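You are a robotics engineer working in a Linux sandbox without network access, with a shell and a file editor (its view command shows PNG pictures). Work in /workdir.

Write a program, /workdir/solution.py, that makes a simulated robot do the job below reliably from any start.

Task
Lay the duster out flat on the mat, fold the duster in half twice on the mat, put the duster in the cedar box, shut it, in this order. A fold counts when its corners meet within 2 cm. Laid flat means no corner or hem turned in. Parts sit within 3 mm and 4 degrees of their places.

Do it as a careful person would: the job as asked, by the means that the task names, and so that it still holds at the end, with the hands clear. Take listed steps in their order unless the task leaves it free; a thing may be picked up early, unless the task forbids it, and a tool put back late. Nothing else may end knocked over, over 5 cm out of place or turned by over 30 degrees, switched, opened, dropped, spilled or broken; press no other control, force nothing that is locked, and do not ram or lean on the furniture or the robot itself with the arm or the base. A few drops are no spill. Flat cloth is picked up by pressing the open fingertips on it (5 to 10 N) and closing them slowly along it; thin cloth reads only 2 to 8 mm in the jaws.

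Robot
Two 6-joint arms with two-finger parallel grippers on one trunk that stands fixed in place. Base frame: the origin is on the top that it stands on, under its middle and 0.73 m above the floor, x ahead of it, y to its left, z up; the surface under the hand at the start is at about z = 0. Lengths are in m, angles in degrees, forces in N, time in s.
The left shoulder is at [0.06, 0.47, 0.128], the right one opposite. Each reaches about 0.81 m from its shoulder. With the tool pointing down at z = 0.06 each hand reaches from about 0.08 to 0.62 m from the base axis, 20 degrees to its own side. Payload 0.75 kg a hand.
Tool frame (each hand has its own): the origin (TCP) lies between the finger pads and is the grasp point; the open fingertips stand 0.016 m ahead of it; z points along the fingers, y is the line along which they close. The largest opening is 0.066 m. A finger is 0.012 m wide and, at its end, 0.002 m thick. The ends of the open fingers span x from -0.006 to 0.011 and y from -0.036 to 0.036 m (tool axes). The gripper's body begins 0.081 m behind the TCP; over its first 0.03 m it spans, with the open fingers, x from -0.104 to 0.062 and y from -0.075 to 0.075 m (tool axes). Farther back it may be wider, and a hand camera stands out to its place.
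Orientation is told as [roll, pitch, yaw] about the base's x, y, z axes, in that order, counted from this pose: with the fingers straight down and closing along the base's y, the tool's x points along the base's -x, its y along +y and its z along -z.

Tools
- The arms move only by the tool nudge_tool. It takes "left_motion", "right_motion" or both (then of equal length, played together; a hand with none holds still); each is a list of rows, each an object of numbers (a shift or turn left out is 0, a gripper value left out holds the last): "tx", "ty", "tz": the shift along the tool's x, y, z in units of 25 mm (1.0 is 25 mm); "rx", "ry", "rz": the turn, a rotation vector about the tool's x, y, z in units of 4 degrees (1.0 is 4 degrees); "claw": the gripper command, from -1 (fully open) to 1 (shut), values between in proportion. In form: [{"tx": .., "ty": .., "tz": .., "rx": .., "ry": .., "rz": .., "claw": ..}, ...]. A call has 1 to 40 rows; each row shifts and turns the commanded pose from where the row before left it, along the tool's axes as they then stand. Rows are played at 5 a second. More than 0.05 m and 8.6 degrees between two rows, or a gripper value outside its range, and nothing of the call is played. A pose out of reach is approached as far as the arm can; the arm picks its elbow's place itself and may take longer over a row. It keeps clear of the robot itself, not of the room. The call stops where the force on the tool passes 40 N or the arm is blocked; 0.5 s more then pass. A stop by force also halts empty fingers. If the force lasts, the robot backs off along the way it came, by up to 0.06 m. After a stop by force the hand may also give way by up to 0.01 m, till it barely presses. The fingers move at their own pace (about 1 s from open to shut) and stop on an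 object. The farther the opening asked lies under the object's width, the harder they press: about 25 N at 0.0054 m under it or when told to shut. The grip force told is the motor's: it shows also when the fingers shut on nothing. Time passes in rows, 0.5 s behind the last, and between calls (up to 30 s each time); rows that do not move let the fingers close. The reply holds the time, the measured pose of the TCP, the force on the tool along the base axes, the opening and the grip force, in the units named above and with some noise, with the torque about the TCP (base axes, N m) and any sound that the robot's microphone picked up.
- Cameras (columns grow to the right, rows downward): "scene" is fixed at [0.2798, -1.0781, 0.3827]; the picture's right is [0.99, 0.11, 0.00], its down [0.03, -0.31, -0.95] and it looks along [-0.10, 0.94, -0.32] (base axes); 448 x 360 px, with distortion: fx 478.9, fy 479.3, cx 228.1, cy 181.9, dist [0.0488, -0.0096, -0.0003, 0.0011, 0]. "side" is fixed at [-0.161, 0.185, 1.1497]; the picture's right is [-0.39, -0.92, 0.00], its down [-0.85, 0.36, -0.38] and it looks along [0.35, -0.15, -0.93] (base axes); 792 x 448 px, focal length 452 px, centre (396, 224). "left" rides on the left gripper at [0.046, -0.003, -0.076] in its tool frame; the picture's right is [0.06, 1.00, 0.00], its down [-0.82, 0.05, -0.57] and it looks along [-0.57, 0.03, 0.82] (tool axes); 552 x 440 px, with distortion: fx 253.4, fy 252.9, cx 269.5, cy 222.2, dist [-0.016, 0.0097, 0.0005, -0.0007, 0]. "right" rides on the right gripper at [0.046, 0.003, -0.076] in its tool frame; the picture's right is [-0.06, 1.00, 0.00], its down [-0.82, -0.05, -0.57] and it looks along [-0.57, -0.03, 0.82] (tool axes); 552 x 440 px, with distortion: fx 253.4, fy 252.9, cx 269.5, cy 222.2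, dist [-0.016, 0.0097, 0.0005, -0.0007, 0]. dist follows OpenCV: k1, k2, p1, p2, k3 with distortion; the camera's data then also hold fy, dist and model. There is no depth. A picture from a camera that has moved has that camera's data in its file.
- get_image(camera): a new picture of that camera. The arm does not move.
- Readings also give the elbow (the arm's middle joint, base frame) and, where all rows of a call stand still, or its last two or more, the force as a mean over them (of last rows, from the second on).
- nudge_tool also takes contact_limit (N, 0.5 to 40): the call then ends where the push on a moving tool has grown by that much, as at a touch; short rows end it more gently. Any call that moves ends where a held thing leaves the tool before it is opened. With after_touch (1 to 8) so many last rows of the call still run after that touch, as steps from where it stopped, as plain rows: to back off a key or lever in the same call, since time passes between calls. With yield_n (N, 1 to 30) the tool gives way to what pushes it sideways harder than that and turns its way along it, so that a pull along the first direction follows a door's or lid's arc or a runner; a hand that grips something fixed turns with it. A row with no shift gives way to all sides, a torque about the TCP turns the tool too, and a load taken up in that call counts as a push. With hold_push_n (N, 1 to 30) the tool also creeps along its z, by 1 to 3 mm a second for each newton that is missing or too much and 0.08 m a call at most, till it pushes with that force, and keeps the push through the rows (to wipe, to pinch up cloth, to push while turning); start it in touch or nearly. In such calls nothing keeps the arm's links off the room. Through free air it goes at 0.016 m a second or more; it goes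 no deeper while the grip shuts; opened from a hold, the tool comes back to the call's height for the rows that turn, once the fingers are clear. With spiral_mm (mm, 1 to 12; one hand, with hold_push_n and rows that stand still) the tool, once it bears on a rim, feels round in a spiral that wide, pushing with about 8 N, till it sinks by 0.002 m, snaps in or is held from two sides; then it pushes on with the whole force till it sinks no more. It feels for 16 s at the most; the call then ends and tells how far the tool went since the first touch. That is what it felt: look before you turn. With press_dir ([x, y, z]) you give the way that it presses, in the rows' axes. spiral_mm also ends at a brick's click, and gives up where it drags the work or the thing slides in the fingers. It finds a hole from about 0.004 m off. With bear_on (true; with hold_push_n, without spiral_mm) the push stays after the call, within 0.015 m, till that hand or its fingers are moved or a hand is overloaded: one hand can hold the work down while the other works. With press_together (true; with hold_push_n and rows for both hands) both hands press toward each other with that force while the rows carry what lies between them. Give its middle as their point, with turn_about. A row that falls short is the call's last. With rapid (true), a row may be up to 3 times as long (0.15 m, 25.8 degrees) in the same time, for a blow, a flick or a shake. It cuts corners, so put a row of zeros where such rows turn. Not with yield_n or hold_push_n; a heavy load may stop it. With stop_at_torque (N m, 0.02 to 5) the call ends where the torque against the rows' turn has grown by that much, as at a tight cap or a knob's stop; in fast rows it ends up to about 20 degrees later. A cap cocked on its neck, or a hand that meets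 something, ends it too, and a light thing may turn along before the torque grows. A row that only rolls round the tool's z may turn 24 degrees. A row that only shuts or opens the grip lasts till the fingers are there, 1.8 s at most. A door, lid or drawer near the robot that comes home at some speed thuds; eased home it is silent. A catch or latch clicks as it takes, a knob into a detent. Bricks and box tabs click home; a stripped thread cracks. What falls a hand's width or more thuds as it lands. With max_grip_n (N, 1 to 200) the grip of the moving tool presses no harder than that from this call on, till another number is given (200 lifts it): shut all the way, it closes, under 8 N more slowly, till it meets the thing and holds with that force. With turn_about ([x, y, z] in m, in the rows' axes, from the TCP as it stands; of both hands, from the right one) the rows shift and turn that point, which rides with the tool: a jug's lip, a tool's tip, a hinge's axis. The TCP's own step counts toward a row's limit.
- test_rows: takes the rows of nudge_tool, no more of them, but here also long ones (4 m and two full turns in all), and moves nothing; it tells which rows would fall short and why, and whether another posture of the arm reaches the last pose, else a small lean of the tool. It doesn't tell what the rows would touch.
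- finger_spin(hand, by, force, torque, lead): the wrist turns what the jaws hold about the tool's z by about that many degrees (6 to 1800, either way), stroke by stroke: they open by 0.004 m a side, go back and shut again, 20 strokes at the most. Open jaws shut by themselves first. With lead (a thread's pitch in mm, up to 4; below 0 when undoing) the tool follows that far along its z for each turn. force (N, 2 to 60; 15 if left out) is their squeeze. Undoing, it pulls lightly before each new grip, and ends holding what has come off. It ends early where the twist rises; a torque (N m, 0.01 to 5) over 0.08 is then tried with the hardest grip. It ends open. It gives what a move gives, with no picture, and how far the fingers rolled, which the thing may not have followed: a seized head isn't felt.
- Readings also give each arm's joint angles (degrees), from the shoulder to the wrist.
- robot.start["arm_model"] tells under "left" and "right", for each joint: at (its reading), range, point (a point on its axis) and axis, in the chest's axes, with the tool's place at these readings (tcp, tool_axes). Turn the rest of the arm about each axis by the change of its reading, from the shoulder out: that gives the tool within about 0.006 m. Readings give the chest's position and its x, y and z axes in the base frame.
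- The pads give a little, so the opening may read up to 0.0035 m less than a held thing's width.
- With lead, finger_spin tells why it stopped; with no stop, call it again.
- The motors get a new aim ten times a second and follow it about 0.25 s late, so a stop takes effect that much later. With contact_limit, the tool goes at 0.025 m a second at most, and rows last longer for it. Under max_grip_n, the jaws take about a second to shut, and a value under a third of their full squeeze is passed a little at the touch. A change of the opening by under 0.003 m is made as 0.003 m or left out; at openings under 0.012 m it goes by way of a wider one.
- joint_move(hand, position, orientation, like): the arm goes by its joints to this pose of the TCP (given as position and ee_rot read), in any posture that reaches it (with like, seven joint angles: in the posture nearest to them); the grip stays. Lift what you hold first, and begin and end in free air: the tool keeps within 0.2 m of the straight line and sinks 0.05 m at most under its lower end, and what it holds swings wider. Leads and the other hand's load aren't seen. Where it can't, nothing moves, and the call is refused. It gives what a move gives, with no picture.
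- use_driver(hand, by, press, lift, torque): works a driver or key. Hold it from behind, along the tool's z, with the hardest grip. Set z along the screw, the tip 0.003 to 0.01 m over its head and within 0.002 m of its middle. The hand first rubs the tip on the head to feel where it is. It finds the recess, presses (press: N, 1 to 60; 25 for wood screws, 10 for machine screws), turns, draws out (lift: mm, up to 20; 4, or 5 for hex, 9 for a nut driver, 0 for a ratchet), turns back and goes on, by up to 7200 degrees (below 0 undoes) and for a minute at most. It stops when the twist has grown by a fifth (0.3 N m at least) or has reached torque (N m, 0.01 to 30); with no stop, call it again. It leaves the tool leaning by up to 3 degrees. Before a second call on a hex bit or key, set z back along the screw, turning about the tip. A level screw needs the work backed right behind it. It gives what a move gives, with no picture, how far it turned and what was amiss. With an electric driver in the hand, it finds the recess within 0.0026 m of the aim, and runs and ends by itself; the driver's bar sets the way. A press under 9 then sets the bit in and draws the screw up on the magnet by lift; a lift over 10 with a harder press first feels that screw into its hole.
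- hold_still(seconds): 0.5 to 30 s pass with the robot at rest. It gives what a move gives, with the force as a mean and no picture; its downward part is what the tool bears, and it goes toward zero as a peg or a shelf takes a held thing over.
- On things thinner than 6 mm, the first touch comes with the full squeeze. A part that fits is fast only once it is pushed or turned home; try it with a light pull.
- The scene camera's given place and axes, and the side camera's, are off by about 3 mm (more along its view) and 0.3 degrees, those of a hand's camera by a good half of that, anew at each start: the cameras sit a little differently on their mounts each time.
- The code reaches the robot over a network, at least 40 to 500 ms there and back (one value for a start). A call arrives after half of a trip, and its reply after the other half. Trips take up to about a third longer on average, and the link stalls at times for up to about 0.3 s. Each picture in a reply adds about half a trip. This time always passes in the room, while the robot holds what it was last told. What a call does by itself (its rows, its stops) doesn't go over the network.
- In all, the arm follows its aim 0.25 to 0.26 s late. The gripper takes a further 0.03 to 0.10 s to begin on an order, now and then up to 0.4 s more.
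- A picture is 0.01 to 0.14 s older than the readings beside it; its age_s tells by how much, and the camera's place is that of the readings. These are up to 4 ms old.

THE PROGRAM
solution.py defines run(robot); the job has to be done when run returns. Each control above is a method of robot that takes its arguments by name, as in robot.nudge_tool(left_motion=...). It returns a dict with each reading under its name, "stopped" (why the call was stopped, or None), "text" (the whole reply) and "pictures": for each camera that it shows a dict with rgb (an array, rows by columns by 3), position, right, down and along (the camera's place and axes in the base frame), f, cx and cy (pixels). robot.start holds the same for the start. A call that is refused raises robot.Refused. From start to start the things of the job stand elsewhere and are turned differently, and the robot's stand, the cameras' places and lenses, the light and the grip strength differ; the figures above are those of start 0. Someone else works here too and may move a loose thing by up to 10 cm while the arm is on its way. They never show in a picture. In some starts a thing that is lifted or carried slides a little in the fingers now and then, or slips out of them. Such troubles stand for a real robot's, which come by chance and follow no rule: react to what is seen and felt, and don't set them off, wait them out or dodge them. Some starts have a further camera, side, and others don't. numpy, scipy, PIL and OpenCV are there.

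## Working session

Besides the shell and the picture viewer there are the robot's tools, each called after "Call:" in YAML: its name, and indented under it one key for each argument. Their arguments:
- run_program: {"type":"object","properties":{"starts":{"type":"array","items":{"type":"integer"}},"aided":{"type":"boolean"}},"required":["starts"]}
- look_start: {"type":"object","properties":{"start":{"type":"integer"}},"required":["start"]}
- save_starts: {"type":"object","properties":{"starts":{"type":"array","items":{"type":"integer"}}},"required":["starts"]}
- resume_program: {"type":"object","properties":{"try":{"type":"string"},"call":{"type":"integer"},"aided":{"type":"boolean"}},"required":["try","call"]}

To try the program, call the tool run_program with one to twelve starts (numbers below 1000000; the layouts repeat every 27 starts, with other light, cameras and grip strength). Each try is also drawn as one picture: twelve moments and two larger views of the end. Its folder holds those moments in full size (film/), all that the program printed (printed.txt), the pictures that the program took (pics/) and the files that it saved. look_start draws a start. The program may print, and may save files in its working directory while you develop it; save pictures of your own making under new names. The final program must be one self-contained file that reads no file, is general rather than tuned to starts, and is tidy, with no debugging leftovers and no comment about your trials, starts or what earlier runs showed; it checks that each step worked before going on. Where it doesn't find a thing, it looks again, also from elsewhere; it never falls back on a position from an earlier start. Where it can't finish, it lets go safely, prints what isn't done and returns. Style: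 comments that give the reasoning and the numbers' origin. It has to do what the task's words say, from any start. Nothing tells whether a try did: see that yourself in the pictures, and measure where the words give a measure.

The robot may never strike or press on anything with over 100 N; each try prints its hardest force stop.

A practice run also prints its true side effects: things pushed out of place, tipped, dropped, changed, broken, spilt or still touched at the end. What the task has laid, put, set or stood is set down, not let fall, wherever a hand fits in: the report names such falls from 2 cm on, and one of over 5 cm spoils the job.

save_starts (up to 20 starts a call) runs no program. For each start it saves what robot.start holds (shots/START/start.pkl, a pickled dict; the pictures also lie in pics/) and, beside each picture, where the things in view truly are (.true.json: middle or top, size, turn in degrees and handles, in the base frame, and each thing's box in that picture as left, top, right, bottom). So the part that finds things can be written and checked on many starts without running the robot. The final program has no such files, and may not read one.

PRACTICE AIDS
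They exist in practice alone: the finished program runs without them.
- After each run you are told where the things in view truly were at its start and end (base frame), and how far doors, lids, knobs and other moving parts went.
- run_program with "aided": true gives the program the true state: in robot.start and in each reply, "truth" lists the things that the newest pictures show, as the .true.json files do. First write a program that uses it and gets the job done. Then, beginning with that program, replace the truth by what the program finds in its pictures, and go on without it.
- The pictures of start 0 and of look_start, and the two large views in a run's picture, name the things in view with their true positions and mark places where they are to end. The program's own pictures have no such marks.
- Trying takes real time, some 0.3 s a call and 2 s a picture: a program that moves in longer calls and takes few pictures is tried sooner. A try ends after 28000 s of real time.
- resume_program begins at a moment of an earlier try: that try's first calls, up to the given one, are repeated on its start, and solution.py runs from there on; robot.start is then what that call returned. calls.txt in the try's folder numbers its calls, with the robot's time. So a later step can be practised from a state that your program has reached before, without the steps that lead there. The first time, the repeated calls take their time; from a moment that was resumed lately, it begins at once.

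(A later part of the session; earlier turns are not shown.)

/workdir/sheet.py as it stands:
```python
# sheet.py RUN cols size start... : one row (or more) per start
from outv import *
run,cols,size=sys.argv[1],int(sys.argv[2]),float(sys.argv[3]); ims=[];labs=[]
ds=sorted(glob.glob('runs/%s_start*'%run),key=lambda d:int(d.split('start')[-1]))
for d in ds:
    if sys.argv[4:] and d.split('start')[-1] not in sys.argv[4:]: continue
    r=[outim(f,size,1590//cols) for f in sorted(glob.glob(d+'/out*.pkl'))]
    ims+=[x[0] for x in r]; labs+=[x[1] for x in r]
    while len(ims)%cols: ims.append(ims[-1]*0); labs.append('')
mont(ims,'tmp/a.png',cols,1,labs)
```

```bash
cd /workdir; for d in runs/084_start*; do echo == $d; grep -E "^QUAD" $d/log.txt | awk '{printf "%s:%s ", $3, $7} END {print ""}'; done; for s in 37 39 42 43 44 45 46 47; do echo "== $s"; sed -n '/STEP F1/,$p' runs/084_start$s/log.txt | grep -v "^ #" | grep -v "^HELD\|^PINCHED\|STRICT" | sed 's/tip \[[^]]*\] stray/stray/; s/true sides.*open/open/' | cut -c1-270; done
```

```text
== runs/084_start36
start:0.35 corner:0.45 ends:0.54 hem:0.79 hem-x:0.76 hem:0.65 hem:0.80 hem:0.87 hem:0.91 hem:0.83 hem:0.98 hem:1.02 slide:1.02 hem:1.01 brush:1.00 
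== runs/084_start37
start:0.37 corner:0.44 ends:0.50 corner:0.59 ends-m:0.56 ends:0.47 hem:1.00 hem:1.00 brush:0.96 hem:1.01 slide:1.01 slide:1.02 F1:0.52 F2:0.52 F2:0.43 
== runs/084_start38
start:0.38 corner:0.41 ends-m:0.41 ends:0.48 corner:0.37 ends:0.43 corner:0.38 ends:0.40 corner:0.40 ends:0.42 corner:0.40 ends:0.44 corner:0.44 ends:0.46 corner:0.39 
== runs/084_start39
start:0.34 corner:0.39 ends:0.35 corner:0.40 ends:0.56 hem-m:0.57 hem:0.74 hem:0.96 hem:0.99 brush:0.96 hem:1.03 slide:1.03 slide:1.03 F1:0.52 F2:0.48 
== runs/084_start40
start:0.29 corner:0.51 ends:0.52 corner:0.36 ends:0.48 corner-m:0.49 corner-m:0.49 corner:0.45 ends:0.48 corner:0.36 corner:0.37 ends:0.50 corner:0.38 ends:0.53 hem:1.00 hem:1.00 
== runs/084_start41
start:0.32 corner:0.33 ends:0.53 corner:0.50 ends:0.51 corner:0.28 ends:0.18 corner:0.43 ends:0.30 corner:0.33 ends:0.31 corner:0.31 ends:0.68 corner:0.37 ends:0.49 
== runs/084_start42
start:0.36 corner:0.49 ends:0.48 hem-x:0.57 ends:0.53 hem:1.01 hem:1.01 F1:0.51 F2:0.27 box:0.26 
== runs/084_start43
start:0.33 corner:0.50 ends:0.53 hem:1.03 slide:1.03 slide:1.03 F1:0.53 F2:0.43 
== runs/084_start44
start:0.32 corner:0.46 ends:0.60 hem:1.01 hem:1.02 F1:0.52 F2:0.49 
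== runs/084_start45
start:0.32 corner:0.46 ends-m:0.44 ends:0.51 hem-m:0.49 hem:1.02 slide:1.02 slide:1.03 F1:0.51 F2:0.29 
== runs/084_start46
start:0.33 corner:0.47 ends-m:0.44 ends:0.47 corner:0.41 ends:0.52 corner:0.58 ends:0.51 hem:0.77 hem:1.00 brush:1.00 brush:1.01 F1:0.52 F2:0.45 
== runs/084_start47
start:0.34 corner:0.44 ends-m:0.41 ends:0.54 hem:1.02 hem:1.02 F1:0.52 F2:0.28 box:0.24 
== 37
STEP F1 t488 #301
PLAN Lay tried 2 tests 1 cpu 1.2 [212, -51]
ACT F1 True [23, 23] t519 #316
QUAD 13 F1 t534 #323 open 0.52 mid [203, -120] sides [272, 135, 281, 135] diag [310, 305] blunt [2, 6, 1, 3] stray 4 open 0.51 top 0.013 z[3, 2, 1, 3] GAPS [12, 273, 6, 268, 265, 276] [[69, -184, 12], [61, -181, 3], [334, -184, 1], [337, -189, 2]]
STEP F2 t534 #323
PLAN TurnOver tried 2 tests 1 cpu 0.3 0
QUAD 14 F2 t570 #343 open 0.52 mid [202, -122] sides [272, 135, 272, 137] diag [302, 306] blunt [4, 8, 1, 4] stray 5 open 0.5 top 0.014 z[3, 2, 1, 3] GAPS [12, 271, 4, 266, 264, 274] [[68, -181, 12], [60, -178, 3], [331, -193, 1], [333, -196, 2]]
PLAN TurnOver tried 2 tests 1 cpu 0.3 0
LEG [295, -96, 31] [311, -95, 23] [[67, -181, 12], [59, -178, 3], [327, -199, 1], [318, -201, 2]]
LEG [292, -97, 32] [308, -96, 23] [[67, -181, 12], [59, -178, 3], [326, -199, 1], [314, -201, 2]]
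LEG [259, -119, 39] [266, -111, 39] [[66, -181, 11], [58, -178, 2], [324, -180, 14], [294, -188, 2]]
ACT scoop False [0.0023, 0.0237] tips [[259, -119, 38], [297, -134, 59]] plan [[306, -85], [307, -178]] [[66, -181, 11], [58, -178, 3], [327, -180, 14], [294, -190, 1]] t619 #371
QUAD 15 F2 t631 #378 open 0.43 mid [194, -117] sides [281, 122, 242, 142] diag [271, 312] blunt [5, 21, 19, 5] stray 38 open 0.43 top 0.042 z[2, 12, 12, 2] GAPS [12, 274, 37, 233, 266, 241] [[68, -183, 11], [60, -180, 2], [333, -162, 12], [301, -176, 1]]
PRINT Gave up: the fold's corners do not meet.  Not done: fold it again; put it in the box; shut the box.
END t636 #380
== 39
STEP F1 t564 #328
PLAN Lay tried 1 tests 1 cpu 0.6 [210, -59]
ACT F1 True [25, 25] t593 #343
QUAD 14 F1 t607 #350 open 0.52 mid [204, -118] sides [269, 138, 277, 135] diag [306, 304] blunt [5, 3, 2, 1] stray 3 open 0.52 top 0.015 z[13, 2, 1, 3] GAPS [267, 11, 269, 5, 270, 267] [[339, -186, 2], [72, -189, 13], [69, -187, 3], [338, -181, 1]]
STEP F2 t607 #350
PLAN TurnOver tried 2 tests 1 cpu 0.2 0
LEG [295, -79, 30] [311, -81, 24] [[340, -192, 2], [70, -186, 14], [67, -185, 3], [339, -186, 1]]
LEG [293, -80, 29] [309, -80, 24] [[340, -192, 2], [70, -186, 14], [67, -185, 3], [339, -186, 1]]
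LEG [262, -105, 40] [271, -98, 35] [[335, -176, 1], [68, -185, 14], [66, -185, 3], [330, -154, 1]]
ACT scoop False [0.0022, 0.0328] tips [[263, -103, 38], [304, -113, 65]] plan [[306, -69], [312, -164]] [[336, -178, 1], [68, -185, 14], [66, -185, 3], [332, -157, 1]] t654 #377
QUAD 15 F2 t666 #384 open 0.48 mid [192, -118] sides [276, 137, 232, 139] diag [269, 307] blunt [8, 11, 3, 1] stray 8 open 0.48 top 0.04 z[14, 1, 1, 4] GAPS [270, 10, 273, 29, 272, 270] [[336, -176, 1], [67, -186, 14], [64, -186, 4], [333, -147, 1]]
PRINT Gave up: the fold's corners do not meet.  Not done: fold it again; put it in the box; shut the box.
END t669 #385
== 42
STEP F1 t319 #158
PLAN Lay tried 2 tests 1 cpu 0.7 [206, -53]
ACT F1 True [22, 25] t352 #172
QUAD 8 F1 t368 #179 open 0.51 mid [203, -113] sides [273, 136, 272, 136] diag [306, 302] blunt [4, 1, 1, 12] stray 15 open 0.51 top 0.025 z[3, 9, 1, 1] GAPS [271, 10, 272, 6, 272, 271] [[69, -182, 3], [340, -177, 9], [341, -171, 1], [69, -176, 1]]
STEP F2 t368 #179
PLAN TurnOver tried 2 tests 1 cpu 0.3 0
LEG [295, -76, 31] [315, -80, 25] [[69, -180, 3], [339, -182, 3], [341, -175, 1], [69, -175, 1]]
LEG [304, -73, 33] [298, -150, 25] [[69, -180, 3], [327, -191, 24], [329, -184, 22], [69, -174, 1]]
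LEG [305, -73, 33] [296, -152, 24] [[69, -180, 3], [326, -191, 25], [328, -184, 22], [69, -174, 1]]
ACT scoop True [0.0022, 0.0028] tips [[305, -73, 34], [310, -160, 15]] plan [[304, -66], [310, -160]] [[68, -180, 3], [323, -188, 41], [329, -181, 36], [69, -174, 1]] t417 #203
ACT shift [-1, -1] target [103, -181] tip [138, -162, 40] [[101, -181, 1], [129, -191, 62], [127, -179, 66], [96, -174, 1]]
ACT turned True t434 #210
QUAD 9 F2 t447 #217 open 0.27 mid [160, -117] sides [136, 142, 134, 142] diag [204, 187] blunt [9, 2, 5, 8] stray 7 open 0.27 top 0.029 z[1, 6, 1, 1] GAPS [14, 8, 16, 7, 10, 21] [[97, -182, 1], [104, -194, 1], [104, -188, 6], [94, -176, 1]]
STEP stow t447 #217
FOUND box [281.2 202. ] [-0.3013] (array([281.7, 202.1,  35. ]), -90.0, 0) t452 #221
PLAN Stow tried 1 tests 1 cpu 0.1 0
ACT beak True 0.0087 [-11, -7, 9] t467 #228
FOUND box [282.  202.7] [-0.3723] (array([281.7, 203.1,  35. ]), -90.0, 0) t484 #234
QUAD 10 box t484 #234 open 0.26 mid [297, 217] sides [125, 137, 137, 142] diag [200, 182] blunt [8, 1, 6, 9] stray 10 open 0.27 top 0.048 z[20, 26, 26, 26] GAPS [8, 7, 17, 13, 15, 14] [[233, 144, 20], [238, 150, 23], [244, 153, 26], [244, 138, 18]]
STEP shut t484 #234
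FOUND lid [ 56.7 202.7] [-0.2703  0.0244] (array([ 56.7, 203. ,  27. ]), -90.0, 0) t494 #240
PLAN Shut tried 1 tests 1 cpu 0.1 0
ACT knob True 0.0272 t510 #248
FOUND lid [283.  202.9] [-0.3415  0.0637] (array([283.7, 203.1,  69. ]), -90.0, 0) t538 #263
PRINT Done: the duster is folded twice and lies in the shut box.
END t544 #264
== 43
STEP F1 t235 #149
PLAN Lay tried 2 tests 1 cpu 0.8 [216, -54]
ACT F1 True [25, 25] t264 #164
QUAD 7 F1 t278 #174 open 0.53 mid [209, -113] sides [267, 142, 277, 139] diag [305, 307] blunt [3, 5, 2, 3] stray 3 open 0.51 top 0.017 z[3, 12, 3, 1] GAPS [3, 270, 13, 263, 269, 264] [[77, -185, 3], [76, -183, 1], [346, -171, 3], [340, -179, 12]]
STEP F2 t278 #174
PLAN TurnOver tried 2 tests 1 cpu 0.3 0
LEG [298, -74, 31] [316, -74, 24] [[72, -184, 3], [71, -182, 1], [346, -177, 2], [339, -182, 12]]
LEG [295, -75, 31] [312, -72, 23] [[71, -184, 3], [71, -182, 1], [346, -176, 1], [340, -180, 11]]
LEG [266, -99, 40] [275, -91, 37] [[71, -184, 3], [71, -182, 1], [342, -164, 18], [331, -172, 20]]
ACT scoop False [0.0021, 0.0331] tips [[267, -99, 45], [308, -106, 66]] plan [[310, -61], [316, -161]] [[71, -184, 3], [71, -182, 1], [345, -165, 7], [336, -170, 14]] t322 #200
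QUAD 8 F2 t335 #207 open 0.43 mid [200, -111] sides [275, 126, 248, 140] diag [277, 309] blunt [5, 12, 47, 4] stray 39 open 0.42 top 0.042 z[3, 8, 18, 1] GAPS [3, 273, 18, 258, 272, 259] [[75, -185, 3], [74, -183, 1], [345, -156, 8], [330, -152, 18]]
PRINT Gave up: the fold's corners do not meet.  Not done: fold it again; put it in the box; shut the box.
END t338 #208
== 44
STEP F1 t178 #117
PLAN Lay tried 2 tests 1 cpu 1.6 [216, -49]
ACT F1 True [27, 27] t210 #132
QUAD 6 F1 t224 #142 open 0.52 mid [210, -119] sides [274, 138, 271, 137] diag [307, 303] blunt [4, 4, 3, 1] stray 3 open 0.51 top 0.011 z[3, 9, 1, 3] GAPS [9, 269, 10, 273, 278, 264] [[67, -179, 3], [76, -180, 1], [345, -191, 1], [339, -194, 9]]
STEP F2 t224 #142
PLAN TurnOver tried 2 tests 1 cpu 0.2 0
LEG [300, -89, 31] [318, -88, 25] [[69, -176, 2], [76, -177, 1], [347, -193, 1], [340, -197, 9]]
LEG [297, -90, 32] [314, -88, 26] [[67, -175, 2], [74, -177, 1], [346, -193, 1], [339, -196, 10]]
LEG [271, -109, 42] [275, -124, 39] [[58, -172, 2], [65, -174, 1], [317, -210, 27], [309, -214, 25]]
ACT scoop False [0.0018, 0.0591] tips [[258, -115, 42], [305, -137, 67]] plan [[313, -77], [315, -173]] [[58, -172, 2], [64, -174, 1], [330, -206, 13], [320, -209, 18]] t264 #167
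QUAD 7 F2 t273 #174 open 0.49 mid [202, -121] sides [280, 130, 250, 139] diag [288, 306] blunt [5, 9, 10, 3] stray 8 open 0.49 top 0.037 z[2, 1, 11, 2] GAPS [7, 275, 22, 273, 282, 266] [[60, -173, 2], [67, -175, 1], [341, -193, 1], [333, -175, 11]]
PLAN NoneType tried 4 tests 0 cpu 0.4 0
PRINT Gave up: the hands cannot fold the duster where it lies.  Not done: fold it again; put it in the box; shut the box.
END t276 #175
== 45
STEP F1 t299 #178
PLAN Lay tried 2 tests 1 cpu 1.2 [215, -52]
ACT F1 True [25, 28] t333 #192
QUAD 9 F1 t348 #202 open 0.51 mid [208, -112] sides [265, 136, 277, 135] diag [303, 302] blunt [2, 1, 1, 2] stray 3 open 0.51 top 0.015 z[3, 3, 1, 1] GAPS [3, 267, 9, 266, 266, 268] [[78, -185, 3], [76, -183, 1], [343, -168, 1], [344, -177, 3]]
STEP F2 t348 #202
PLAN TurnOver tried 2 tests 1 cpu 0.2 0
LEG [300, -74, 31] [319, -75, 25] [[77, -183, 3], [75, -181, 1], [345, -174, 1], [345, -182, 4]]
LEG [310, -69, 32] [310, -151, 17] [[77, -180, 3], [75, -178, 1], [323, -185, 22], [329, -188, 30]]
ACT scoop True [0.0022, 0.0031] tips [[311, -69, 32], [316, -156, 18]] plan [[309, -62], [314, -156]] [[77, -180, 2], [75, -178, 1], [322, -186, 33], [327, -190, 41]] t394 #226
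ACT shift [0, 0] target [123, -182] tip [153, -160, 41] [[105, -164, 2], [102, -163, 1], [151, -189, 57], [145, -194, 60]]
ACT turned True t409 #233
QUAD 10 F2 t419 #239 open 0.29 mid [170, -107] sides [148, 139, 130, 178] diag [218, 201] blunt [24, 0, 5, 4] stray 19 open 0.29 top 0.027 z[1, 5, 2, 1] GAPS [4, 44, 9, 42, 40, 46] [[109, -168, 2], [106, -166, 1], [137, -196, 5], [132, -203, 1]]
PRINT Gave up: the fold's corners do not meet.  Not done: fold it again; put it in the box; shut the box.
END t422 #240
== 46
STEP F1 t528 #285
PLAN Lay tried 2 tests 1 cpu 1.2 [207, -50]
ACT F1 True [24, 24] t558 #299
QUAD 13 F1 t573 #309 open 0.52 mid [201, -116] sides [269, 135, 276, 136] diag [305, 304] blunt [3, 4, 4, 4] stray 3 open 0.51 top 0.013 z[1, 6, 3, 1] GAPS [265, 6, 269, 5, 270, 265] [[328, -191, 6], [63, -178, 1], [59, -174, 1], [328, -187, 3]]
STEP F2 t573 #309
PLAN TurnOver tried 2 tests 1 cpu 0.2 0
LEG [294, -88, 31] [312, -90, 24] [[332, -195, 4], [65, -169, 1], [61, -165, 1], [332, -189, 2]]
LEG [291, -89, 31] [309, -88, 25] [[331, -195, 4], [65, -169, 1], [61, -165, 1], [332, -189, 2]]
LEG [249, -119, 47] [266, -120, 39] [[317, -207, 7], [62, -167, 1], [58, -163, 1], [322, -193, 13]]
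ACT scoop False [0.0019, 0.0599] tips [[249, -119, 47], [296, -142, 63]] plan [[306, -77], [305, -170]] [[317, -206, 7], [62, -167, 1], [58, -163, 1], [323, -193, 11]] t615 #336
QUAD 14 F2 t625 #343 open 0.45 mid [193, -111] sides [281, 138, 222, 139] diag [257, 311] blunt [5, 17, 5, 4] stray 10 open 0.45 top 0.046 z[1, 2, 1, 1] GAPS [269, 6, 275, 17, 273, 271] [[331, -185, 2], [63, -168, 1], [59, -164, 1], [334, -168, 1]]
PRINT Gave up: the fold's corners do not meet.  Not done: fold it again; put it in the box; shut the box.
END t629 #345
== 47
STEP F1 t230 #138
PLAN Lay tried 2 tests 1 cpu 1.0 [203, -49]
ACT F1 True [24, 24] t267 #153
QUAD 7 F1 t282 #163 open 0.52 mid [199, -112] sides [272, 138, 276, 134] diag [308, 304] blunt [3, 5, 1, 2] stray 3 open 0.49 top 0.016 z[2, 1, 1, 1] GAPS [6, 271, 11, 267, 277, 261] [[61, -179, 2], [67, -178, 1], [338, -176, 1], [328, -180, 4]]
STEP F2 t282 #163
PLAN TurnOver tried 2 tests 1 cpu 0.2 0
LEG [294, -71, 30] [312, -76, 25] [[62, -178, 2], [68, -177, 1], [343, -175, 1], [334, -181, 4]]
LEG [300, -67, 30] [302, -154, 12] [[62, -178, 2], [68, -177, 1], [311, -193, 19], [313, -184, 23]]
ACT scoop True [0.002, 0.0024] tips [[300, -68, 31], [307, -158, 13]] plan [[302, -64], [307, -159]] [[62, -178, 2], [68, -177, 1], [313, -193, 26], [311, -185, 31]] t325 #184
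ACT shift [-17, 14] target [103, -180] tip [137, -162, 38] [[84, -164, 2], [90, -163, 1], [138, -190, 56], [134, -190, 52]]
ACT turned True t340 #191
QUAD 8 F2 t350 #197 open 0.28 mid [148, -100] sides [144, 135, 135, 158] diag [210, 193] blunt [19, 1, 4, 2] stray 14 open 0.28 top 0.028 z[1, 6, 1, 1] GAPS [6, 25, 7, 23, 28, 21] [[76, -158, 3], [82, -157, 1], [97, -177, 6], [92, -175, 1]]
STEP stow t350 #197
FOUND box [276.1 206.3] [0.2472] (array([275.6, 206.3,  35. ]), -90.0, 0) t354 #201
PLAN Stow tried 1 tests 1 cpu 0.1 0
ACT beak True 0.0099 [-12, -7, 11] t368 #208
FOUND box [276.8 207.9] [0.4399] (array([276.6, 208.3,  35. ]), -90.0, 0) t384 #214
QUAD 9 box t384 #214 open 0.24 mid [291, 223] sides [132, 138, 127, 133] diag [193, 181] blunt [9, 12, 6, 0] stray 8 open 0.26 top 0.05 z[18, 18, 18, 20] GAPS [34, 26, 23, 18, 9, 42] [[227, 152, 18], [260, 162, 18], [236, 153, 20], [218, 168, 20]]
STEP shut t384 #214
FOUND lid [ 40.7 262.2] [7.2697 0.0221] (array([ 39.4, 260.6,  27. ]), -83.0, 0) t388 #217
PLAN Shut tried 1 tests 1 cpu 0.1 0
ACT knob True 0.0269 t402 #225
FOUND lid [276.4 208.3] [0.7545 0.0641] (array([275.6, 208.3,  69. ]), -89.0, 0) t426 #239
PRINT Done: the duster is folded twice and lies in the shut box.
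END t431 #240
```

```bash
cd /workdir && sed -n '/STEP F2/,$p' runs/084_start43/log.txt | cut -c1-250 | head -60; sed -n '/STEP F2/,$p' runs/084_start45/log.txt | cut -c1-250 | head -60
```

```text
STEP F2 t278 #174
 #175 t280.9 r 8 [0.2657, -0.2641, 0.2121] [1.4, 1.7, 49.6] F [7.2, 7.8, 2.2] w 0.0659 0.0   
PLAN TurnOver tried 2 tests 1 cpu 0.3 0
 #177 t284.3 l 12 [0.2857, -0.045, 0.0499] [2.5, -38.7, -1.3] F [-0.2, -1.8, 2.6] w 0.03 0.0   
 #177 t284.3 r 12 [0.2655, -0.2662, 0.212] [1.5, 1.7, 49.6] F [6.1, 6.8, 2.4] w 0.03 0.0   
 #178 t285.3 l 2 [0.3022, -0.0437, 0.0435] [2.4, -39.0, -0.5] F [-4.0, 13.8, 1.5] w 0.03 0.1   
 #179 t287.1 l 6 [0.3024, -0.0455, 0.0359] [2.2, -39.1, -0.6] F [-1.68, 5.06, 3.22] w 0.03 0.0   
 #180 t288.6 l 5 [0.3029, -0.0467, 0.0275] [2.0, -39.4, -0.3] F [-2.19, 7.52, 5.53] w 0.0298 0.1   
 #181 t290.1 l 4 [0.3029, -0.0469, 0.0275] [1.9, -39.5, -0.2] F [-2.23, 8.09, 6.29] w 0.0298 0.1   
 #182 t291.4 l 4 [0.303, -0.0472, 0.0274] [1.8, -39.6, -0.1] F [-2.8, 9.8, 7.03] w 0.0296 0.2   
 #183 t292.8 l 4 [0.3031, -0.048, 0.0273] [1.6, -39.7, 0.0] F [-3.18, 10.22, 7.83] w 0.0296 0.0   
 #184 t299.8 l 8 [0.3046, -0.0614, 0.0274] [1.3, -40.2, -0.1] F [-2.38, 11.29, 7.23] w 0.0027 6.7   
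 #185 t301.8 l 7 [0.2852, -0.0612, 0.0262] [-27.1, -35.7, 15.2] F [3.4, -13.1, -5.6] w 0.0023 5.4   
 #186 t302.8 l 2 [0.3001, -0.06, 0.0412] [-28.9, -35.5, 17.0] F [-0.1, -2.8, -6.2] w 0.0023 5.4   
 #187 t303.8 l 2 [0.301, -0.0637, 0.0455] [-29.5, -35.7, 17.0] F [1.9, -4.6, -4.8] w 0.0023 5.6   
 #188 t306.4 r 10 [0.3528, -0.0674, 0.0491] [51.0, 1.6, 61.6] F [2.7, 0.9, 3.0] w 0.06 0.0   
 #189 t307.6 r 2 [0.3572, -0.0653, 0.0521] [51.8, 0.7, 61.3] F [-14.3, -9.9, 2.2] w 0.06 0.0   
 #190 t308.8 r 3 [0.3553, -0.0654, 0.0463] [51.8, 0.8, 61.0] F [6.7, 4.7, 1.2] w 0.06 0.1   
 #191 t311.0 r 8 [0.3267, -0.0751, 0.0404] [51.8, 2.6, 59.5] F [18.7, 8.4, -3.1] w 0.0597 0.1   
 #192 look 34 right leg
LEG [298, -74, 31] [316, -74, 24] [[72, -184, 3], [71, -182, 1], [346, -177, 2], [339, -182, 12]]
 #193 t312.5 r 4 [0.3218, -0.073, 0.0399] [51.5, 2.4, 58.6] F [19.3, 5.7, -2.5] w 0.0593 0.1   
 #194 look 35 right leg
LEG [295, -75, 31] [312, -72, 23] [[71, -184, 3], [71, -182, 1], [346, -176, 1], [340, -180, 11]]
 #195 t315.1 r 9 [0.3151, -0.0639, 0.0459] [52.1, 1.0, 59.9] F [-4.14, -5.76, 11.53] w 0.0253 3.4   
 #196 t318.1 r 14 [0.2863, -0.0915, 0.0529] [53.6, 0.8, 60.7] F [-7.4, -7.6, 4.0] w 0.0327 0.0  STOP stopped in row 13 (right hand): the force on the tool passed its limit at 40 N (the readings are from after th 
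 #197 look 36 right leg
LEG [266, -99, 40] [275, -91, 37] [[71, -184, 3], [71, -182, 1], [342, -164, 18], [331, -172, 20]]
 #198 t320.7 r 4 [0.2862, -0.0908, 0.053] [53.4, 0.8, 60.9] F [-0.78, -1.58, -1.03] w 0.0325 0.1   
 #199 t322.5 r 6 [0.3185, -0.1074, 0.082] [53.8, 0.9, 61.3] F [-7.1, -4.7, -0.9] w 0.0331 0.1   
 #200 look 37 right scooped
ACT scoop False [0.0021, 0.0331] tips [[267, -99, 45], [308, -106, 66]] plan [[310, -61], [316, -161]] [[71, -184, 3], [71, -182, 1], [345, -165, 7], [336, -170, 14]] t322 #200
 #201 t323.8 l 3 [0.2581, -0.0944, 0.0274] [-33.0, -35.3, 13.0] F [0.2, -0.6, 4.5] w 0.0021 24.3   
 #202 t326.9 l 4 [0.2557, -0.0988, 0.0336] [-34.0, -35.6, 12.4] F [-0.21, -1.9, 7.44] w 0.0388 0.1   
 #202 t326.9 r 4 [0.3186, -0.1075, 0.0821] [53.8, 0.9, 61.3] F [-0.72, -0.51, 0.3] w 0.0401 0.1   
 #203 t328.5 l 5 [0.2568, -0.0886, 0.0994] [-30.2, -35.3, 10.9] F [0.5, -2.2, -6.7] w 0.0401 0.0   
 #203 t328.5 r 5 [0.3172, -0.1089, 0.115] [54.2, 2.0, 61.5] F [1.1, 1.8, -6.5] w 0.0401 0.0   
 #204 t332.0 l 13 [0.2556, 0.2557, 0.2049] [2.8, 1.8, -57.2] F [4.2, -7.4, 1.3] w 0.0659 0.1   
 #206 t335.1 r 12 [0.0921, -0.104, 0.3109] [-1.7, 29.3, -0.8] F [0.1, 2.1, -6.6] w 0.0659 0.1   
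 #207 look 38 right 
QUAD 8 F2 t335 #207 open 0.43 mid [200, -111] sides [275, 126, 248, 140] diag [277, 309] blunt [5, 12, 47, 4] tip [117, 105, 130, 105] stray 39 true sides [2, 273, 16, 257] diag [272, 258] open 0.42 top 0.042 z[3, 8, 18, 1] GAPS [3, 273, 18, 258, 272
STRICT False
STRICT False
PRINT Gave up: the fold's corners do not meet.  Not done: fold it again; put it in the box; shut the box.
 #208 t338.0 r 10 [0.2663, -0.2638, 0.217] [1.6, 0.4, 49.2] F [6.7, 6.4, 3.8] w 0.0659 0.0   
END t338 #208
STEP F2 t348 #202
 #203 t350.9 r 8 [0.2651, -0.2672, 0.2092] [3.8, 2.9, 46.7] F [6.7, 6.2, 4.3] w 0.0657 0.1   
PLAN TurnOver tried 2 tests 1 cpu 0.2 0
 #205 t354.6 l 12 [0.2892, -0.0444, 0.0375] [-1.3, -34.1, 5.1] F [-0.3, -1.6, 4.3] w 0.0295 0.1   
 #205 t354.6 r 12 [0.2645, -0.2678, 0.209] [4.0, 2.3, 46.5] F [6.2, 7.3, 4.3] w 0.0298 0.0   
 #206 t355.8 l 2 [0.2961, -0.0428, 0.037] [-1.5, -35.0, 5.7] F [-4.0, 16.1, 1.2] w 0.0295 0.0   
 #207 t357.7 l 6 [0.2973, -0.0457, 0.0277] [-2.3, -35.0, 6.1] F [-0.56, -0.06, 4.25] w 0.0295 0.0   
 #208 t359.5 l 5 [0.2978, -0.0456, 0.0184] [-2.6, -35.2, 6.3] F [0.27, -3.56, 5.12] w 0.0295 0.1   
 #209 t361.1 l 4 [0.2979, -0.0457, 0.0183] [-2.7, -35.3, 6.3] F [-1.58, 2.66, 6.69] w 0.0295 0.2   
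 #210 t362.6 l 4 [0.2983, -0.0462, 0.0179] [-2.9, -35.4, 6.5] F [-0.07, -4.2, 7.19] w 0.0295 0.1   
 #211 t364.1 l 4 [0.2985, -0.0465, 0.0178] [-3.1, -35.5, 6.5] F [0.3, -6.63, 8.42] w 0.0295 0.1   
 #212 t365.7 l 4 [0.2986, -0.0465, 0.0178] [-3.2, -35.6, 6.5] F [-0.71, -2.17, 8.91] w 0.0295 0.0   
 #213 t372.9 l 8 [0.3013, -0.057, 0.0181] [-2.7, -35.8, 6.4] F [-3.42, 14.95, 7.16] w 0.0031 9.9   
 #214 t374.8 l 6 [0.2898, -0.0569, 0.019] [-28.6, -29.9, 20.9] F [3.6, -15.9, -5.3] w 0.0022 7.2   
 #215 t375.9 l 2 [0.2984, -0.0573, 0.0338] [-31.0, -30.0, 22.5] F [2.7, -5.8, -8.0] w 0.0022 7.3   
 #216 t377.1 l 2 [0.2995, -0.0581, 0.0368] [-30.7, -30.0, 22.2] F [-0.4, -0.2, -7.7] w 0.0022 6.6   
 #217 t380.0 r 10 [0.3606, -0.0711, 0.0557] [54.1, 2.6, 59.7] F [4.3, 3.1, 3.4] w 0.0598 0.0   
 #218 t381.2 r 2 [0.3621, -0.0725, 0.0533] [54.1, 2.7, 59.0] F [-2.2, -2.6, -1.8] w 0.0598 0.0   
 #219 t382.3 r 2 [0.3615, -0.0731, 0.0502] [54.1, 2.7, 58.9] F [14.8, 9.3, -2.7] w 0.0598 0.0   
 #220 t384.7 r 8 [0.3356, -0.0811, 0.0475] [54.0, 3.9, 57.4] F [18.8, 7.4, -5.5] w 0.0592 0.1   
 #221 look 37 right leg
LEG [300, -74, 31] [319, -75, 25] [[77, -183, 3], [75, -181, 1], [345, -174, 1], [345, -182, 4]]
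 #222 t387.6 r 9 [0.3319, -0.0766, 0.0491] [54.4, 2.5, 58.6] F [-9.48, -6.67, 6.17] w 0.0226 2.5   
 #223 t391.2 r 14 [0.3272, -0.1551, 0.0388] [54.8, 3.3, 58.4] F [13.3, 7.8, -6.3] w 0.0248 0.1   
 #224 look 38 right leg
LEG [310, -69, 32] [310, -151, 17] [[77, -180, 3], [75, -178, 1], [323, -185, 22], [329, -188, 30]]
 #225 t394.1 r 9 [0.3327, -0.1602, 0.0392] [54.3, 2.8, 58.4] F [-10.51, -4.43, 1.02] w 0.0031 32.0   
 #226 look 39 right scooped
ACT scoop True [0.0022, 0.0031] tips [[311, -69, 32], [316, -156, 18]] plan [[309, -62], [314, -156]] [[77, -180, 2], [75, -178, 1], [322, -186, 33], [327, -190, 41]] t394 #226
 #227 t400.3 l 25 [0.1557, -0.0545, 0.0559] [32.4, -30.0, -164.2] F [-3.9, 10.4, 1.2] w 0.0028 8.2   
 #227 t400.3 r 25 [0.1563, -0.1765, 0.0518] [-33.2, -13.5, 110.5] F [0.8, 3.1, 4.2] w 0.0031 32.0   
 #228 look 40 right 
ACT shift [0, 0] target [123, -182] tip [153, -160, 41] [[105, -164, 2], [102, -163, 1], [151, -189, 57], [145, -194, 60]]
 #229 t402.9 l 5 [0.1475, -0.0567, 0.0282] [36.0, -18.9, 173.3] F [-3.8, 8.8, 2.9] w 0.0022 6.9   
 #229 t402.9 r 5 [0.1496, -0.1778, 0.0231] [-44.0, -2.7, 115.2] F [-0.5, 0.7, 6.0] w 0.0031 31.8   
 #230 t404.0 l 2 [0.1532, -0.0598, 0.0334] [36.4, -18.4, 172.7] F [-4.5, 11.8, 0.9] w 0.0022 6.7   
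 #230 t404.0 r 2 [0.151, -0.1788, 0.0228] [-44.3, -2.0, 115.4] F [-1.2, -0.5, 5.4] w 0.0031 32.3   
 #231 t405.1 l 2 [0.1554, -0.0607, 0.0349] [37.0, -18.5, 172.7] F [-2.5, 5.3, 2.6] w 0.0022 6.7   
 #231 t405.1 r 2 [0.1539, -0.1802, 0.0223] [-44.6, -1.6, 114.7] F [-2.8, 0.2, 5.0] w 0.0031 31.6   
 #232 t406.9 l 4 [0.1557, -0.0608, 0.0347] [37.0, -18.4, 172.7] F [-2.36, 5.42, 1.93] w 0.0201 0.2   
 #232 t406.9 r 4 [0.1554, -0.1812, 0.0214] [-44.5, -1.5, 114.4] F [-0.66, -1.09, 3.54] w 0.0201 0.0   
 #233 t408.8 l 6 [0.1735, -0.0338, 0.064] [36.5, -18.6, 173.2] F [6.3, -13.9, -5.4] w 0.0201 0.0   
 #233 t408.8 r 6 [0.1245, -0.199, 0.0517] [-43.5, -0.6, 114.4] F [-0.4, 8.6, -5.4] w 0.0201 0.1   
ACT turned True t409 #233
 #234 t410.8 l 4 [0.1733, -0.0315, 0.0634] [36.4, -18.6, 173.3] F [6.01, -12.94, -4.42] w 0.04 0.0   
 #234 t410.8 r 4 [0.1246, -0.1994, 0.0518] [-43.5, -0.7, 114.3] F [-2.36, 8.68, -5.44] w 0.04 0.0   
 #235 t412.4 l 4 [0.1716, -0.0293, 0.1042] [35.9, -19.0, 173.4] F [-0.1, -0.8, -7.6] w 0.04 0.1   
 #235 t412.4 r 4 [0.1211, -0.2024, 0.107] [-42.3, 0.0, 114.9] F [2.2, 1.1, -8.8] w 0.04 0.1   
 #238 t418.7 l 23 [0.2613, 0.2663, 0.2092] [-1.7, 0.8, -48.0] F [6.0, -5.8, -0.3] w 0.066 0.0   
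 #238 t418.7 r 23 [0.0704, -0.1182, 0.3156] [-2.9, 31.7, -2.6] F [-5.0, -11.6, -9.1] w 0.066 0.0   
 #239 look 41 right 
QUAD 10 F2 t419 #239 open 0.29 mid [170, -107] sides [148, 139, 130, 178] diag [218, 201] blunt [24, 0, 5, 4] tip [111, 117, 119, 118] stray 19 true sides [4, 44, 9, 42] diag [40, 46] open 0.29 top 0.027 z[1, 5, 2, 1] GAPS [4, 44, 9, 42, 40, 46] [[10
STRICT False
STRICT False
PRINT Gave up: the fold's corners do not meet.  Not done: fold it again; put it in the box; shut the box.
 #240 t422.1 r 10 [0.262, -0.2671, 0.2125] [4.2, 2.9, 46.1] F [7.3, 6.7, 5.2] w 0.066 0.1   
END t422 #240
```

```bash
cd /workdir && cat allv.py; for s in 43 44 45 42; do grep -n "look.* leg\|scooped" runs/084_start$s/log.txt | tr '\n' ' '; echo; done
```

```text
import sys,glob,pickle,cv2,numpy as np
# allv.py RUN cols width [first] [last]
fs=sorted(glob.glob('/workdir/runs/%s*/look*.pkl'%sys.argv[1])); cols=int(sys.argv[2]); w=int(sys.argv[3])
if len(sys.argv)>4: fs=[f for f in fs if int(f[-7:-4]) in set(eval(sys.argv[4]))]
ims=[]
for f in fs:
    o=pickle.load(open(f,'rb')); im=cv2.resize(cv2.imdecode(o['pic']['rgb'],1)[...,::-1],(w,int(w*0.8)),interpolation=cv2.INTER_AREA).copy()
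    cv2.putText(im,f.split('/')[-2][-7:]+' '+f[-7:-4]+' '+o['cam']+' '+o['tag'],(3,14),0,0.45,(0,255,255),1); ims.append(im)
ims+=[ims[0]*0]*(-len(ims)%cols)
cv2.imwrite('/workdir/tmp/a.png',np.vstack([np.hstack(ims[i:i+cols]) for i in range(0,len(ims),cols)]))
239: #192 look 34 right leg 242: #194 look 35 right leg 246: #197 look 36 right leg 250: #200 look 37 right scooped 
195: #160 look 30 right leg 198: #162 look 31 right leg 201: #164 look 32 right leg 205: #167 look 33 right scooped 
284: #221 look 37 right leg 288: #224 look 38 right leg 291: #226 look 39 right scooped 
261: #197 look 32 right leg 264: #199 look 33 right leg 267: #201 look 34 right leg 270: #203 look 35 right scooped 
```

```bash
cd /workdir && cat > pick.py <<'EOF'
import sys,glob,pickle,cv2,numpy as np
# pick.py RUN cols width start:n,n,n ...
run,cols,w=sys.argv[1],int(sys.argv[2]),int(sys.argv[3]); ims=[]
for a in sys.argv[4:]:
    s,ns=a.split(':')
    for n in ns.split(','):
        f='/workdir/runs/%s_start%s/look%03d.pkl'%(run,s,int(n))
        o=pickle.load(open(f,'rb')); im=cv2.resize(cv2.imdecode(o['pic']['rgb'],1)[...,::-1],(w,int(w*0.8)),interpolation=cv2.INTER_AREA).copy()
        cv2.putText(im,s+' '+n+' '+o['cam']+' '+o['tag'],(3,14),0,0.45,(0,255,255),1); ims.append(im)
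ims+=[ims[0]*0]*(-len(ims)%cols)
cv2.imwrite('/workdir/tmp/a.png',np.vstack([np.hstack(ims[i:i+cols]) for i in range(0,len(ims),cols)]))
EOF
python3 pick.py 084 4 400 43:34,35,36,37 44:30,31,32,33 42:32,33,34,35 45:37,38,39,40
```

```text
(no output)
```

View /workdir/tmp/a.png

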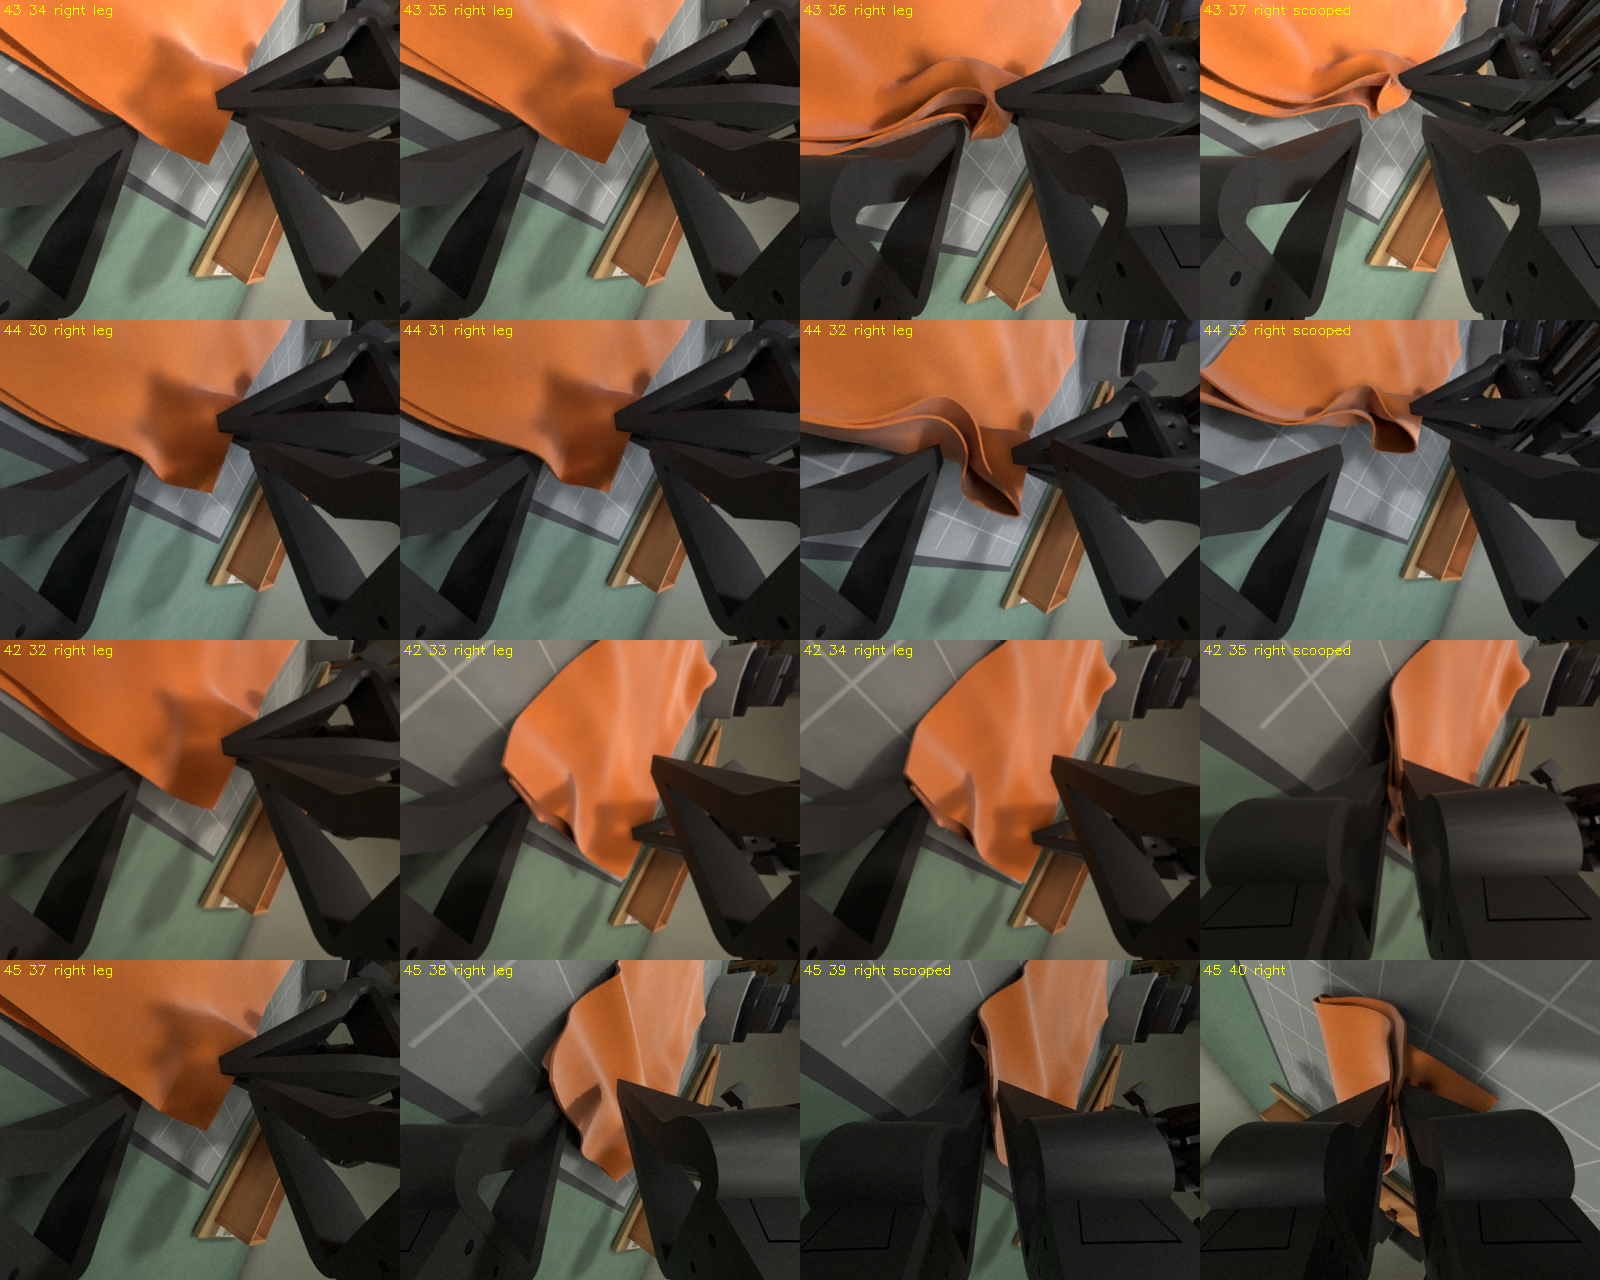

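```bash
cd /workdir && python3 sheet.py 084 8 0.5 36 38 40 41 && for s in 38 40 41; do echo == $s; grep -E "^HEMS|^PLAN|^ACT|^TROUB" runs/084_start$s/log.txt | cut -c1-150; done
```

```text
== 38
HEMS [(3.6, 227, -69)]
PLAN Lay tried 1 tests 1 cpu 0.4 [261, -356]
ACT corner True [22] t82 #49
HEMS [(6.0, 171, 66), (6.6, 260, 75), (9.5, 259, 70), (9.6, 175, 58)]
PLAN Lay tried 1 tests 1 cpu 0.2 [411, -149]
ACT ends missed [0, 134] t114 #70
HEMS [(3.7, 260, 76), (6.4, 262, 72)]
PLAN Lay tried 1 tests 1 cpu 0.3 [411, -152]
ACT ends True [26, 132] t153 #93
HEMS [(3.1, 239, -123), (5.5, 268, -117), (7.7, 180, -40), (8.6, 214, -47)]
PLAN NoneType tried 42 tests 0 cpu 3.5 0
PLAN NoneType tried 42 tests 0 cpu 17.0 0
PLAN Lay tried 1 tests 1 cpu 0.5 [261, -362]
ACT corner True [20] t211 #114
HEMS [(5.1, 217, 89), (6.3, 243, 87), (6.4, 203, -78), (7.3, 235, -80)]
PLAN Lay tried 1 tests 1 cpu 0.2 [411, -144]
ACT ends True [29, 22] t260 #135
HEMS [(3.3, 234, -47), (6.4, 238, -129), (7.7, 172, -133)]
PLAN NoneType tried 0 tests 0 cpu 0.9 0
PLAN NoneType tried 42 tests 0 cpu 0.3 0
PLAN Lay tried 1 tests 1 cpu 0.5 [261, -353]
ACT corner True [37] t301 #157
HEMS [(7.1, 222, -73), (7.5, 187, -134), (8.8, 248, -78), (10.1, 174, -78)]
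PLAN Lay tried 1 tests 1 cpu 0.4 [411, -146]
ACT ends True [59, 33] t351 #184
HEMS [(3.9, 213, -48), (6.0, 227, -123), (7.0, 164, -128)]
PLAN NoneType tried 42 tests 0 cpu 0.5 0
PLAN NoneType tried 0 tests 0 cpu 1.3 0
PLAN NoneType tried 42 tests 0 cpu 0.4 0
PLAN Lay tried 1 tests 1 cpu 0.6 [261, -355]
ACT corner True [33] t393 #206
HEMS [(6.6, 169, -143), (6.7, 193, -75), (6.9, 230, -75), (7.5, 197, -139)]
PLAN Lay tried 1 tests 1 cpu 0.5 [411, -147]
ACT ends True [29, 29] t437 #233
HEMS [(4.7, 225, -47), (6.9, 221, -120)]
PLAN NoneType tried 42 tests 0 cpu 0.6 0
PLAN Lay tried 1 tests 1 cpu 0.7 [261, -353]
ACT corner True [26] t478 #255
HEMS [(4.8, 216, -67), (7.2, 209, -125), (7.6, 271, -79)]
PLAN Lay tried 1 tests 1 cpu 0.5 [411, -144]
ACT ends True [29, 22] t519 #281
HEMS [(3.6, 240, -44), (4.3, 223, -122)]
PLAN NoneType tried 42 tests 0 cpu 0.4 0
PLAN NoneType tried 0 tests 0 cpu 1.1 0
PLAN Lay tried 1 tests 1 cpu 0.7 [261, -362]
ACT corner True [18] t561 #301
HEMS [(4.7, 290, 82), (8.6, 237, -78), (9.5, 186, -126)]
PLAN Lay tried 1 tests 1 cpu 0.4 [411, -143]
ACT ends True [22, 24] t616 #323
HEMS [(3.7, 213, -34), (5.2, 190, -140), (5.5, 197, 89), (6.7, 214, -144)]
PLAN NoneType tried 42 tests 0 cpu 0.5 0
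PLAN NoneType tried 42 tests 0 cpu 0.6 0
PLAN NoneType tried 0 tests 0 cpu 1.0 0
PLAN Lay tried 1 tests 1 cpu 0.7 [261, -362]
ACT corner True [73] t661 #343
== 40
HEMS [(8.7, 210, -84), (11.7, 175, 130)]
PLAN Lay tried 1 tests 1 cpu 0.6 [271, -358]
ACT corner True [23] t92 #49
HEMS [(3.3, 226, 70), (8.6, 241, 80)]
PLAN Lay tried 1 tests 1 cpu 0.3 [421, -152]
ACT ends True [23, 27] t142 #78
HEMS [(3.7, 233, -131), (3.7, 287, 96), (3.9, 230, -38), (6.0, 261, -125)]
PLAN NoneType tried 30 tests 0 cpu 6.4 0
PLAN NoneType tried 42 tests 0 cpu 13.7 0
PLAN NoneType tried 0 tests 0 cpu 0.9 0
PLAN Lay tried 1 tests 1 cpu 0.6 [271, -364]
ACT corner True [20] t212 #100
HEMS [(6.0, 168, -125), (8.2, 193, -118), (8.5, 185, -132), (10.8, 205, -72)]
PLAN Lay tried 1 tests 1 cpu 0.2 [421, -154]
ACT ends True [35, 20] t260 #125
HEMS [(3.7, 241, -46), (4.8, 253, -136), (6.0, 188, -140)]
PLAN NoneType tried 42 tests 0 cpu 0.5 0
PLAN NoneType tried 42 tests 0 cpu 0.4 0
PLAN NoneType tried 0 tests 0 cpu 0.9 0
PLAN Lay tried 1 tests 1 cpu 0.6 [271, -356]
ACT corner missed [0] t289 #141
HEMS [(2.6, 249, -42), (2.9, 236, -131), (5.0, 253, -135)]
PLAN NoneType tried 42 tests 0 cpu 0.5 0
PLAN NoneType tried 42 tests 0 cpu 5.9 0
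PLAN NoneType tried 0 tests 0 cpu 1.1 0
PLAN Lay tried 1 tests 1 cpu 0.7 [271, -355]
ACT corner missed [0] t331 #160
HEMS [(3.0, 243, -36), (5.4, 234, -124), (7.0, 164, -128), (7.6, 250, -129)]
PLAN Lay tried 1 tests 1 cpu 0.7 [271, -359]
ACT corner True [20] t377 #180
HEMS [(3.3, 220, 50), (5.2, 167, -130)]
PLAN Lay tried 2 tests 1 cpu 0.4 [421, -146]
ACT ends True [16, 39] t430 #203
HEMS [(3.4, 220, 76), (5.0, 174, -112), (5.5, 184, -37)]
PLAN NoneType tried 42 tests 0 cpu 0.5 0
PLAN Lay tried 1 tests 1 cpu 0.8 [271, -364]
ACT corner True [31] t472 #220
HEMS [(4.7, 251, 79), (5.8, 186, -51)]
PLAN NoneType tried 0 tests 0 cpu 1.3 0
PLAN Lay tried 1 tests 1 cpu 0.9 [271, -356]
ACT corner True [31] t518 #242
HEMS [(2.4, 274, -73), (6.6, 223, 64), (8.3, 164, 145)]
PLAN Lay tried 2 tests 1 cpu 0.5 [421, -154]
ACT ends True [23, 27] t563 #263
HEMS [(5.7, 188, 95), (5.8, 235, 91), (6.0, 224, -89)]
PLAN Lay tried 1 tests 1 cpu 0.6 [271, -357]
ACT corner True [35] t604 #283
HEMS [(5.3, 206, -61), (7.3, 183, -137), (10.0, 200, -144)]
PLAN Lay tried 1 tests 1 cpu 0.3 [421, -153]
ACT ends True [23, 35] t648 #308
HEMS [(2.0, 255, -102), (5.5, 213, 97), (5.8, 289, 92), (9.0, 183, -24)]
PLAN Lay tried 5 tests 1 cpu 1.0 [91, -146]
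ACT hem True [23, 23] t695 #331
== 41
HEMS [(10.4, 165, -106)]
PLAN Lay tried 2 tests 1 cpu 0.9 [273, -357]
ACT corner True [26] t79 #49
HEMS [(3.8, 228, 75)]
PLAN Lay tried 2 tests 1 cpu 0.4 [423, -150]
ACT ends True [63, 26] t125 #72
HEMS [(2.5, 259, 95), (3.6, 212, -40), (6.2, 232, -34), (6.9, 290, 103)]
PLAN NoneType tried 0 tests 0 cpu 1.3 0
PLAN Lay tried 1 tests 1 cpu 0.8 [273, -363]
ACT corner True [30] t166 #89
HEMS [(3.2, 278, 67), (4.4, 272, -78)]
PLAN Lay tried 1 tests 1 cpu 0.3 [423, -153]
ACT ends True [22, 19] t203 #110
HEMS [(2.9, 248, -125), (4.4, 221, -40)]
PLAN NoneType tried 42 tests 0 cpu 0.4 0
PLAN NoneType tried 0 tests 0 cpu 0.8 0
PLAN Lay tried 1 tests 1 cpu 0.5 [273, -355]
ACT corner True [26] t240 #131
HEMS [(4.8, 247, 71), (4.9, 201, -72)]
PLAN Lay tried 1 tests 1 cpu 0.4 [423, -144]
ACT ends True [33, 26] t288 #158
HEMS [(4.9, 205, -64), (6.6, 227, 91)]
PLAN Lay tried 1 tests 1 cpu 0.8 [273, -357]
ACT corner True [19] t328 #180
HEMS [(3.5, 245, 72), (6.4, 271, 78), (8.9, 165, 144)]
PLAN Lay tried 2 tests 1 cpu 0.4 [423, -146]
ACT ends True [26, 22] t374 #206
HEMS [(4.5, 266, 81)]
PLAN Lay tried 1 tests 1 cpu 0.7 [273, -358]
ACT corner True [19] t412 #228
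HEMS [(3.7, 241, 79)]
PLAN Lay tried 1 tests 1 cpu 0.3 [423, -144]
ACT ends True [30, 22] t462 #255
HEMS [(9.8, 217, -132), (12.5, 234, -128), (12.5, 169, -123)]
PLAN Lay tried 1 tests 1 cpu 0.7 [273, -355]
ACT corner True [26] t502 #275
HEMS [(3.3, 272, 84)]
PLAN Lay tried 2 tests 1 cpu 0.5 [423, -153]
ACT ends True [22, 19] t545 #302
HEMS [(2.8, 243, 94), (4.7, 214, -98), (5.0, 162, 165), (5.9, 270, 84)]
PLAN Lay tried 2 tests 1 cpu 1.2 [273, -354]
ACT corner True [22] t587 #322
HEMS [(4.7, 235, -129), (6.0, 198, -69)]
PLAN Lay tried 1 tests 1 cpu 0.3 [423, -153]
ACT ends True [22, 22] t625 #347
```

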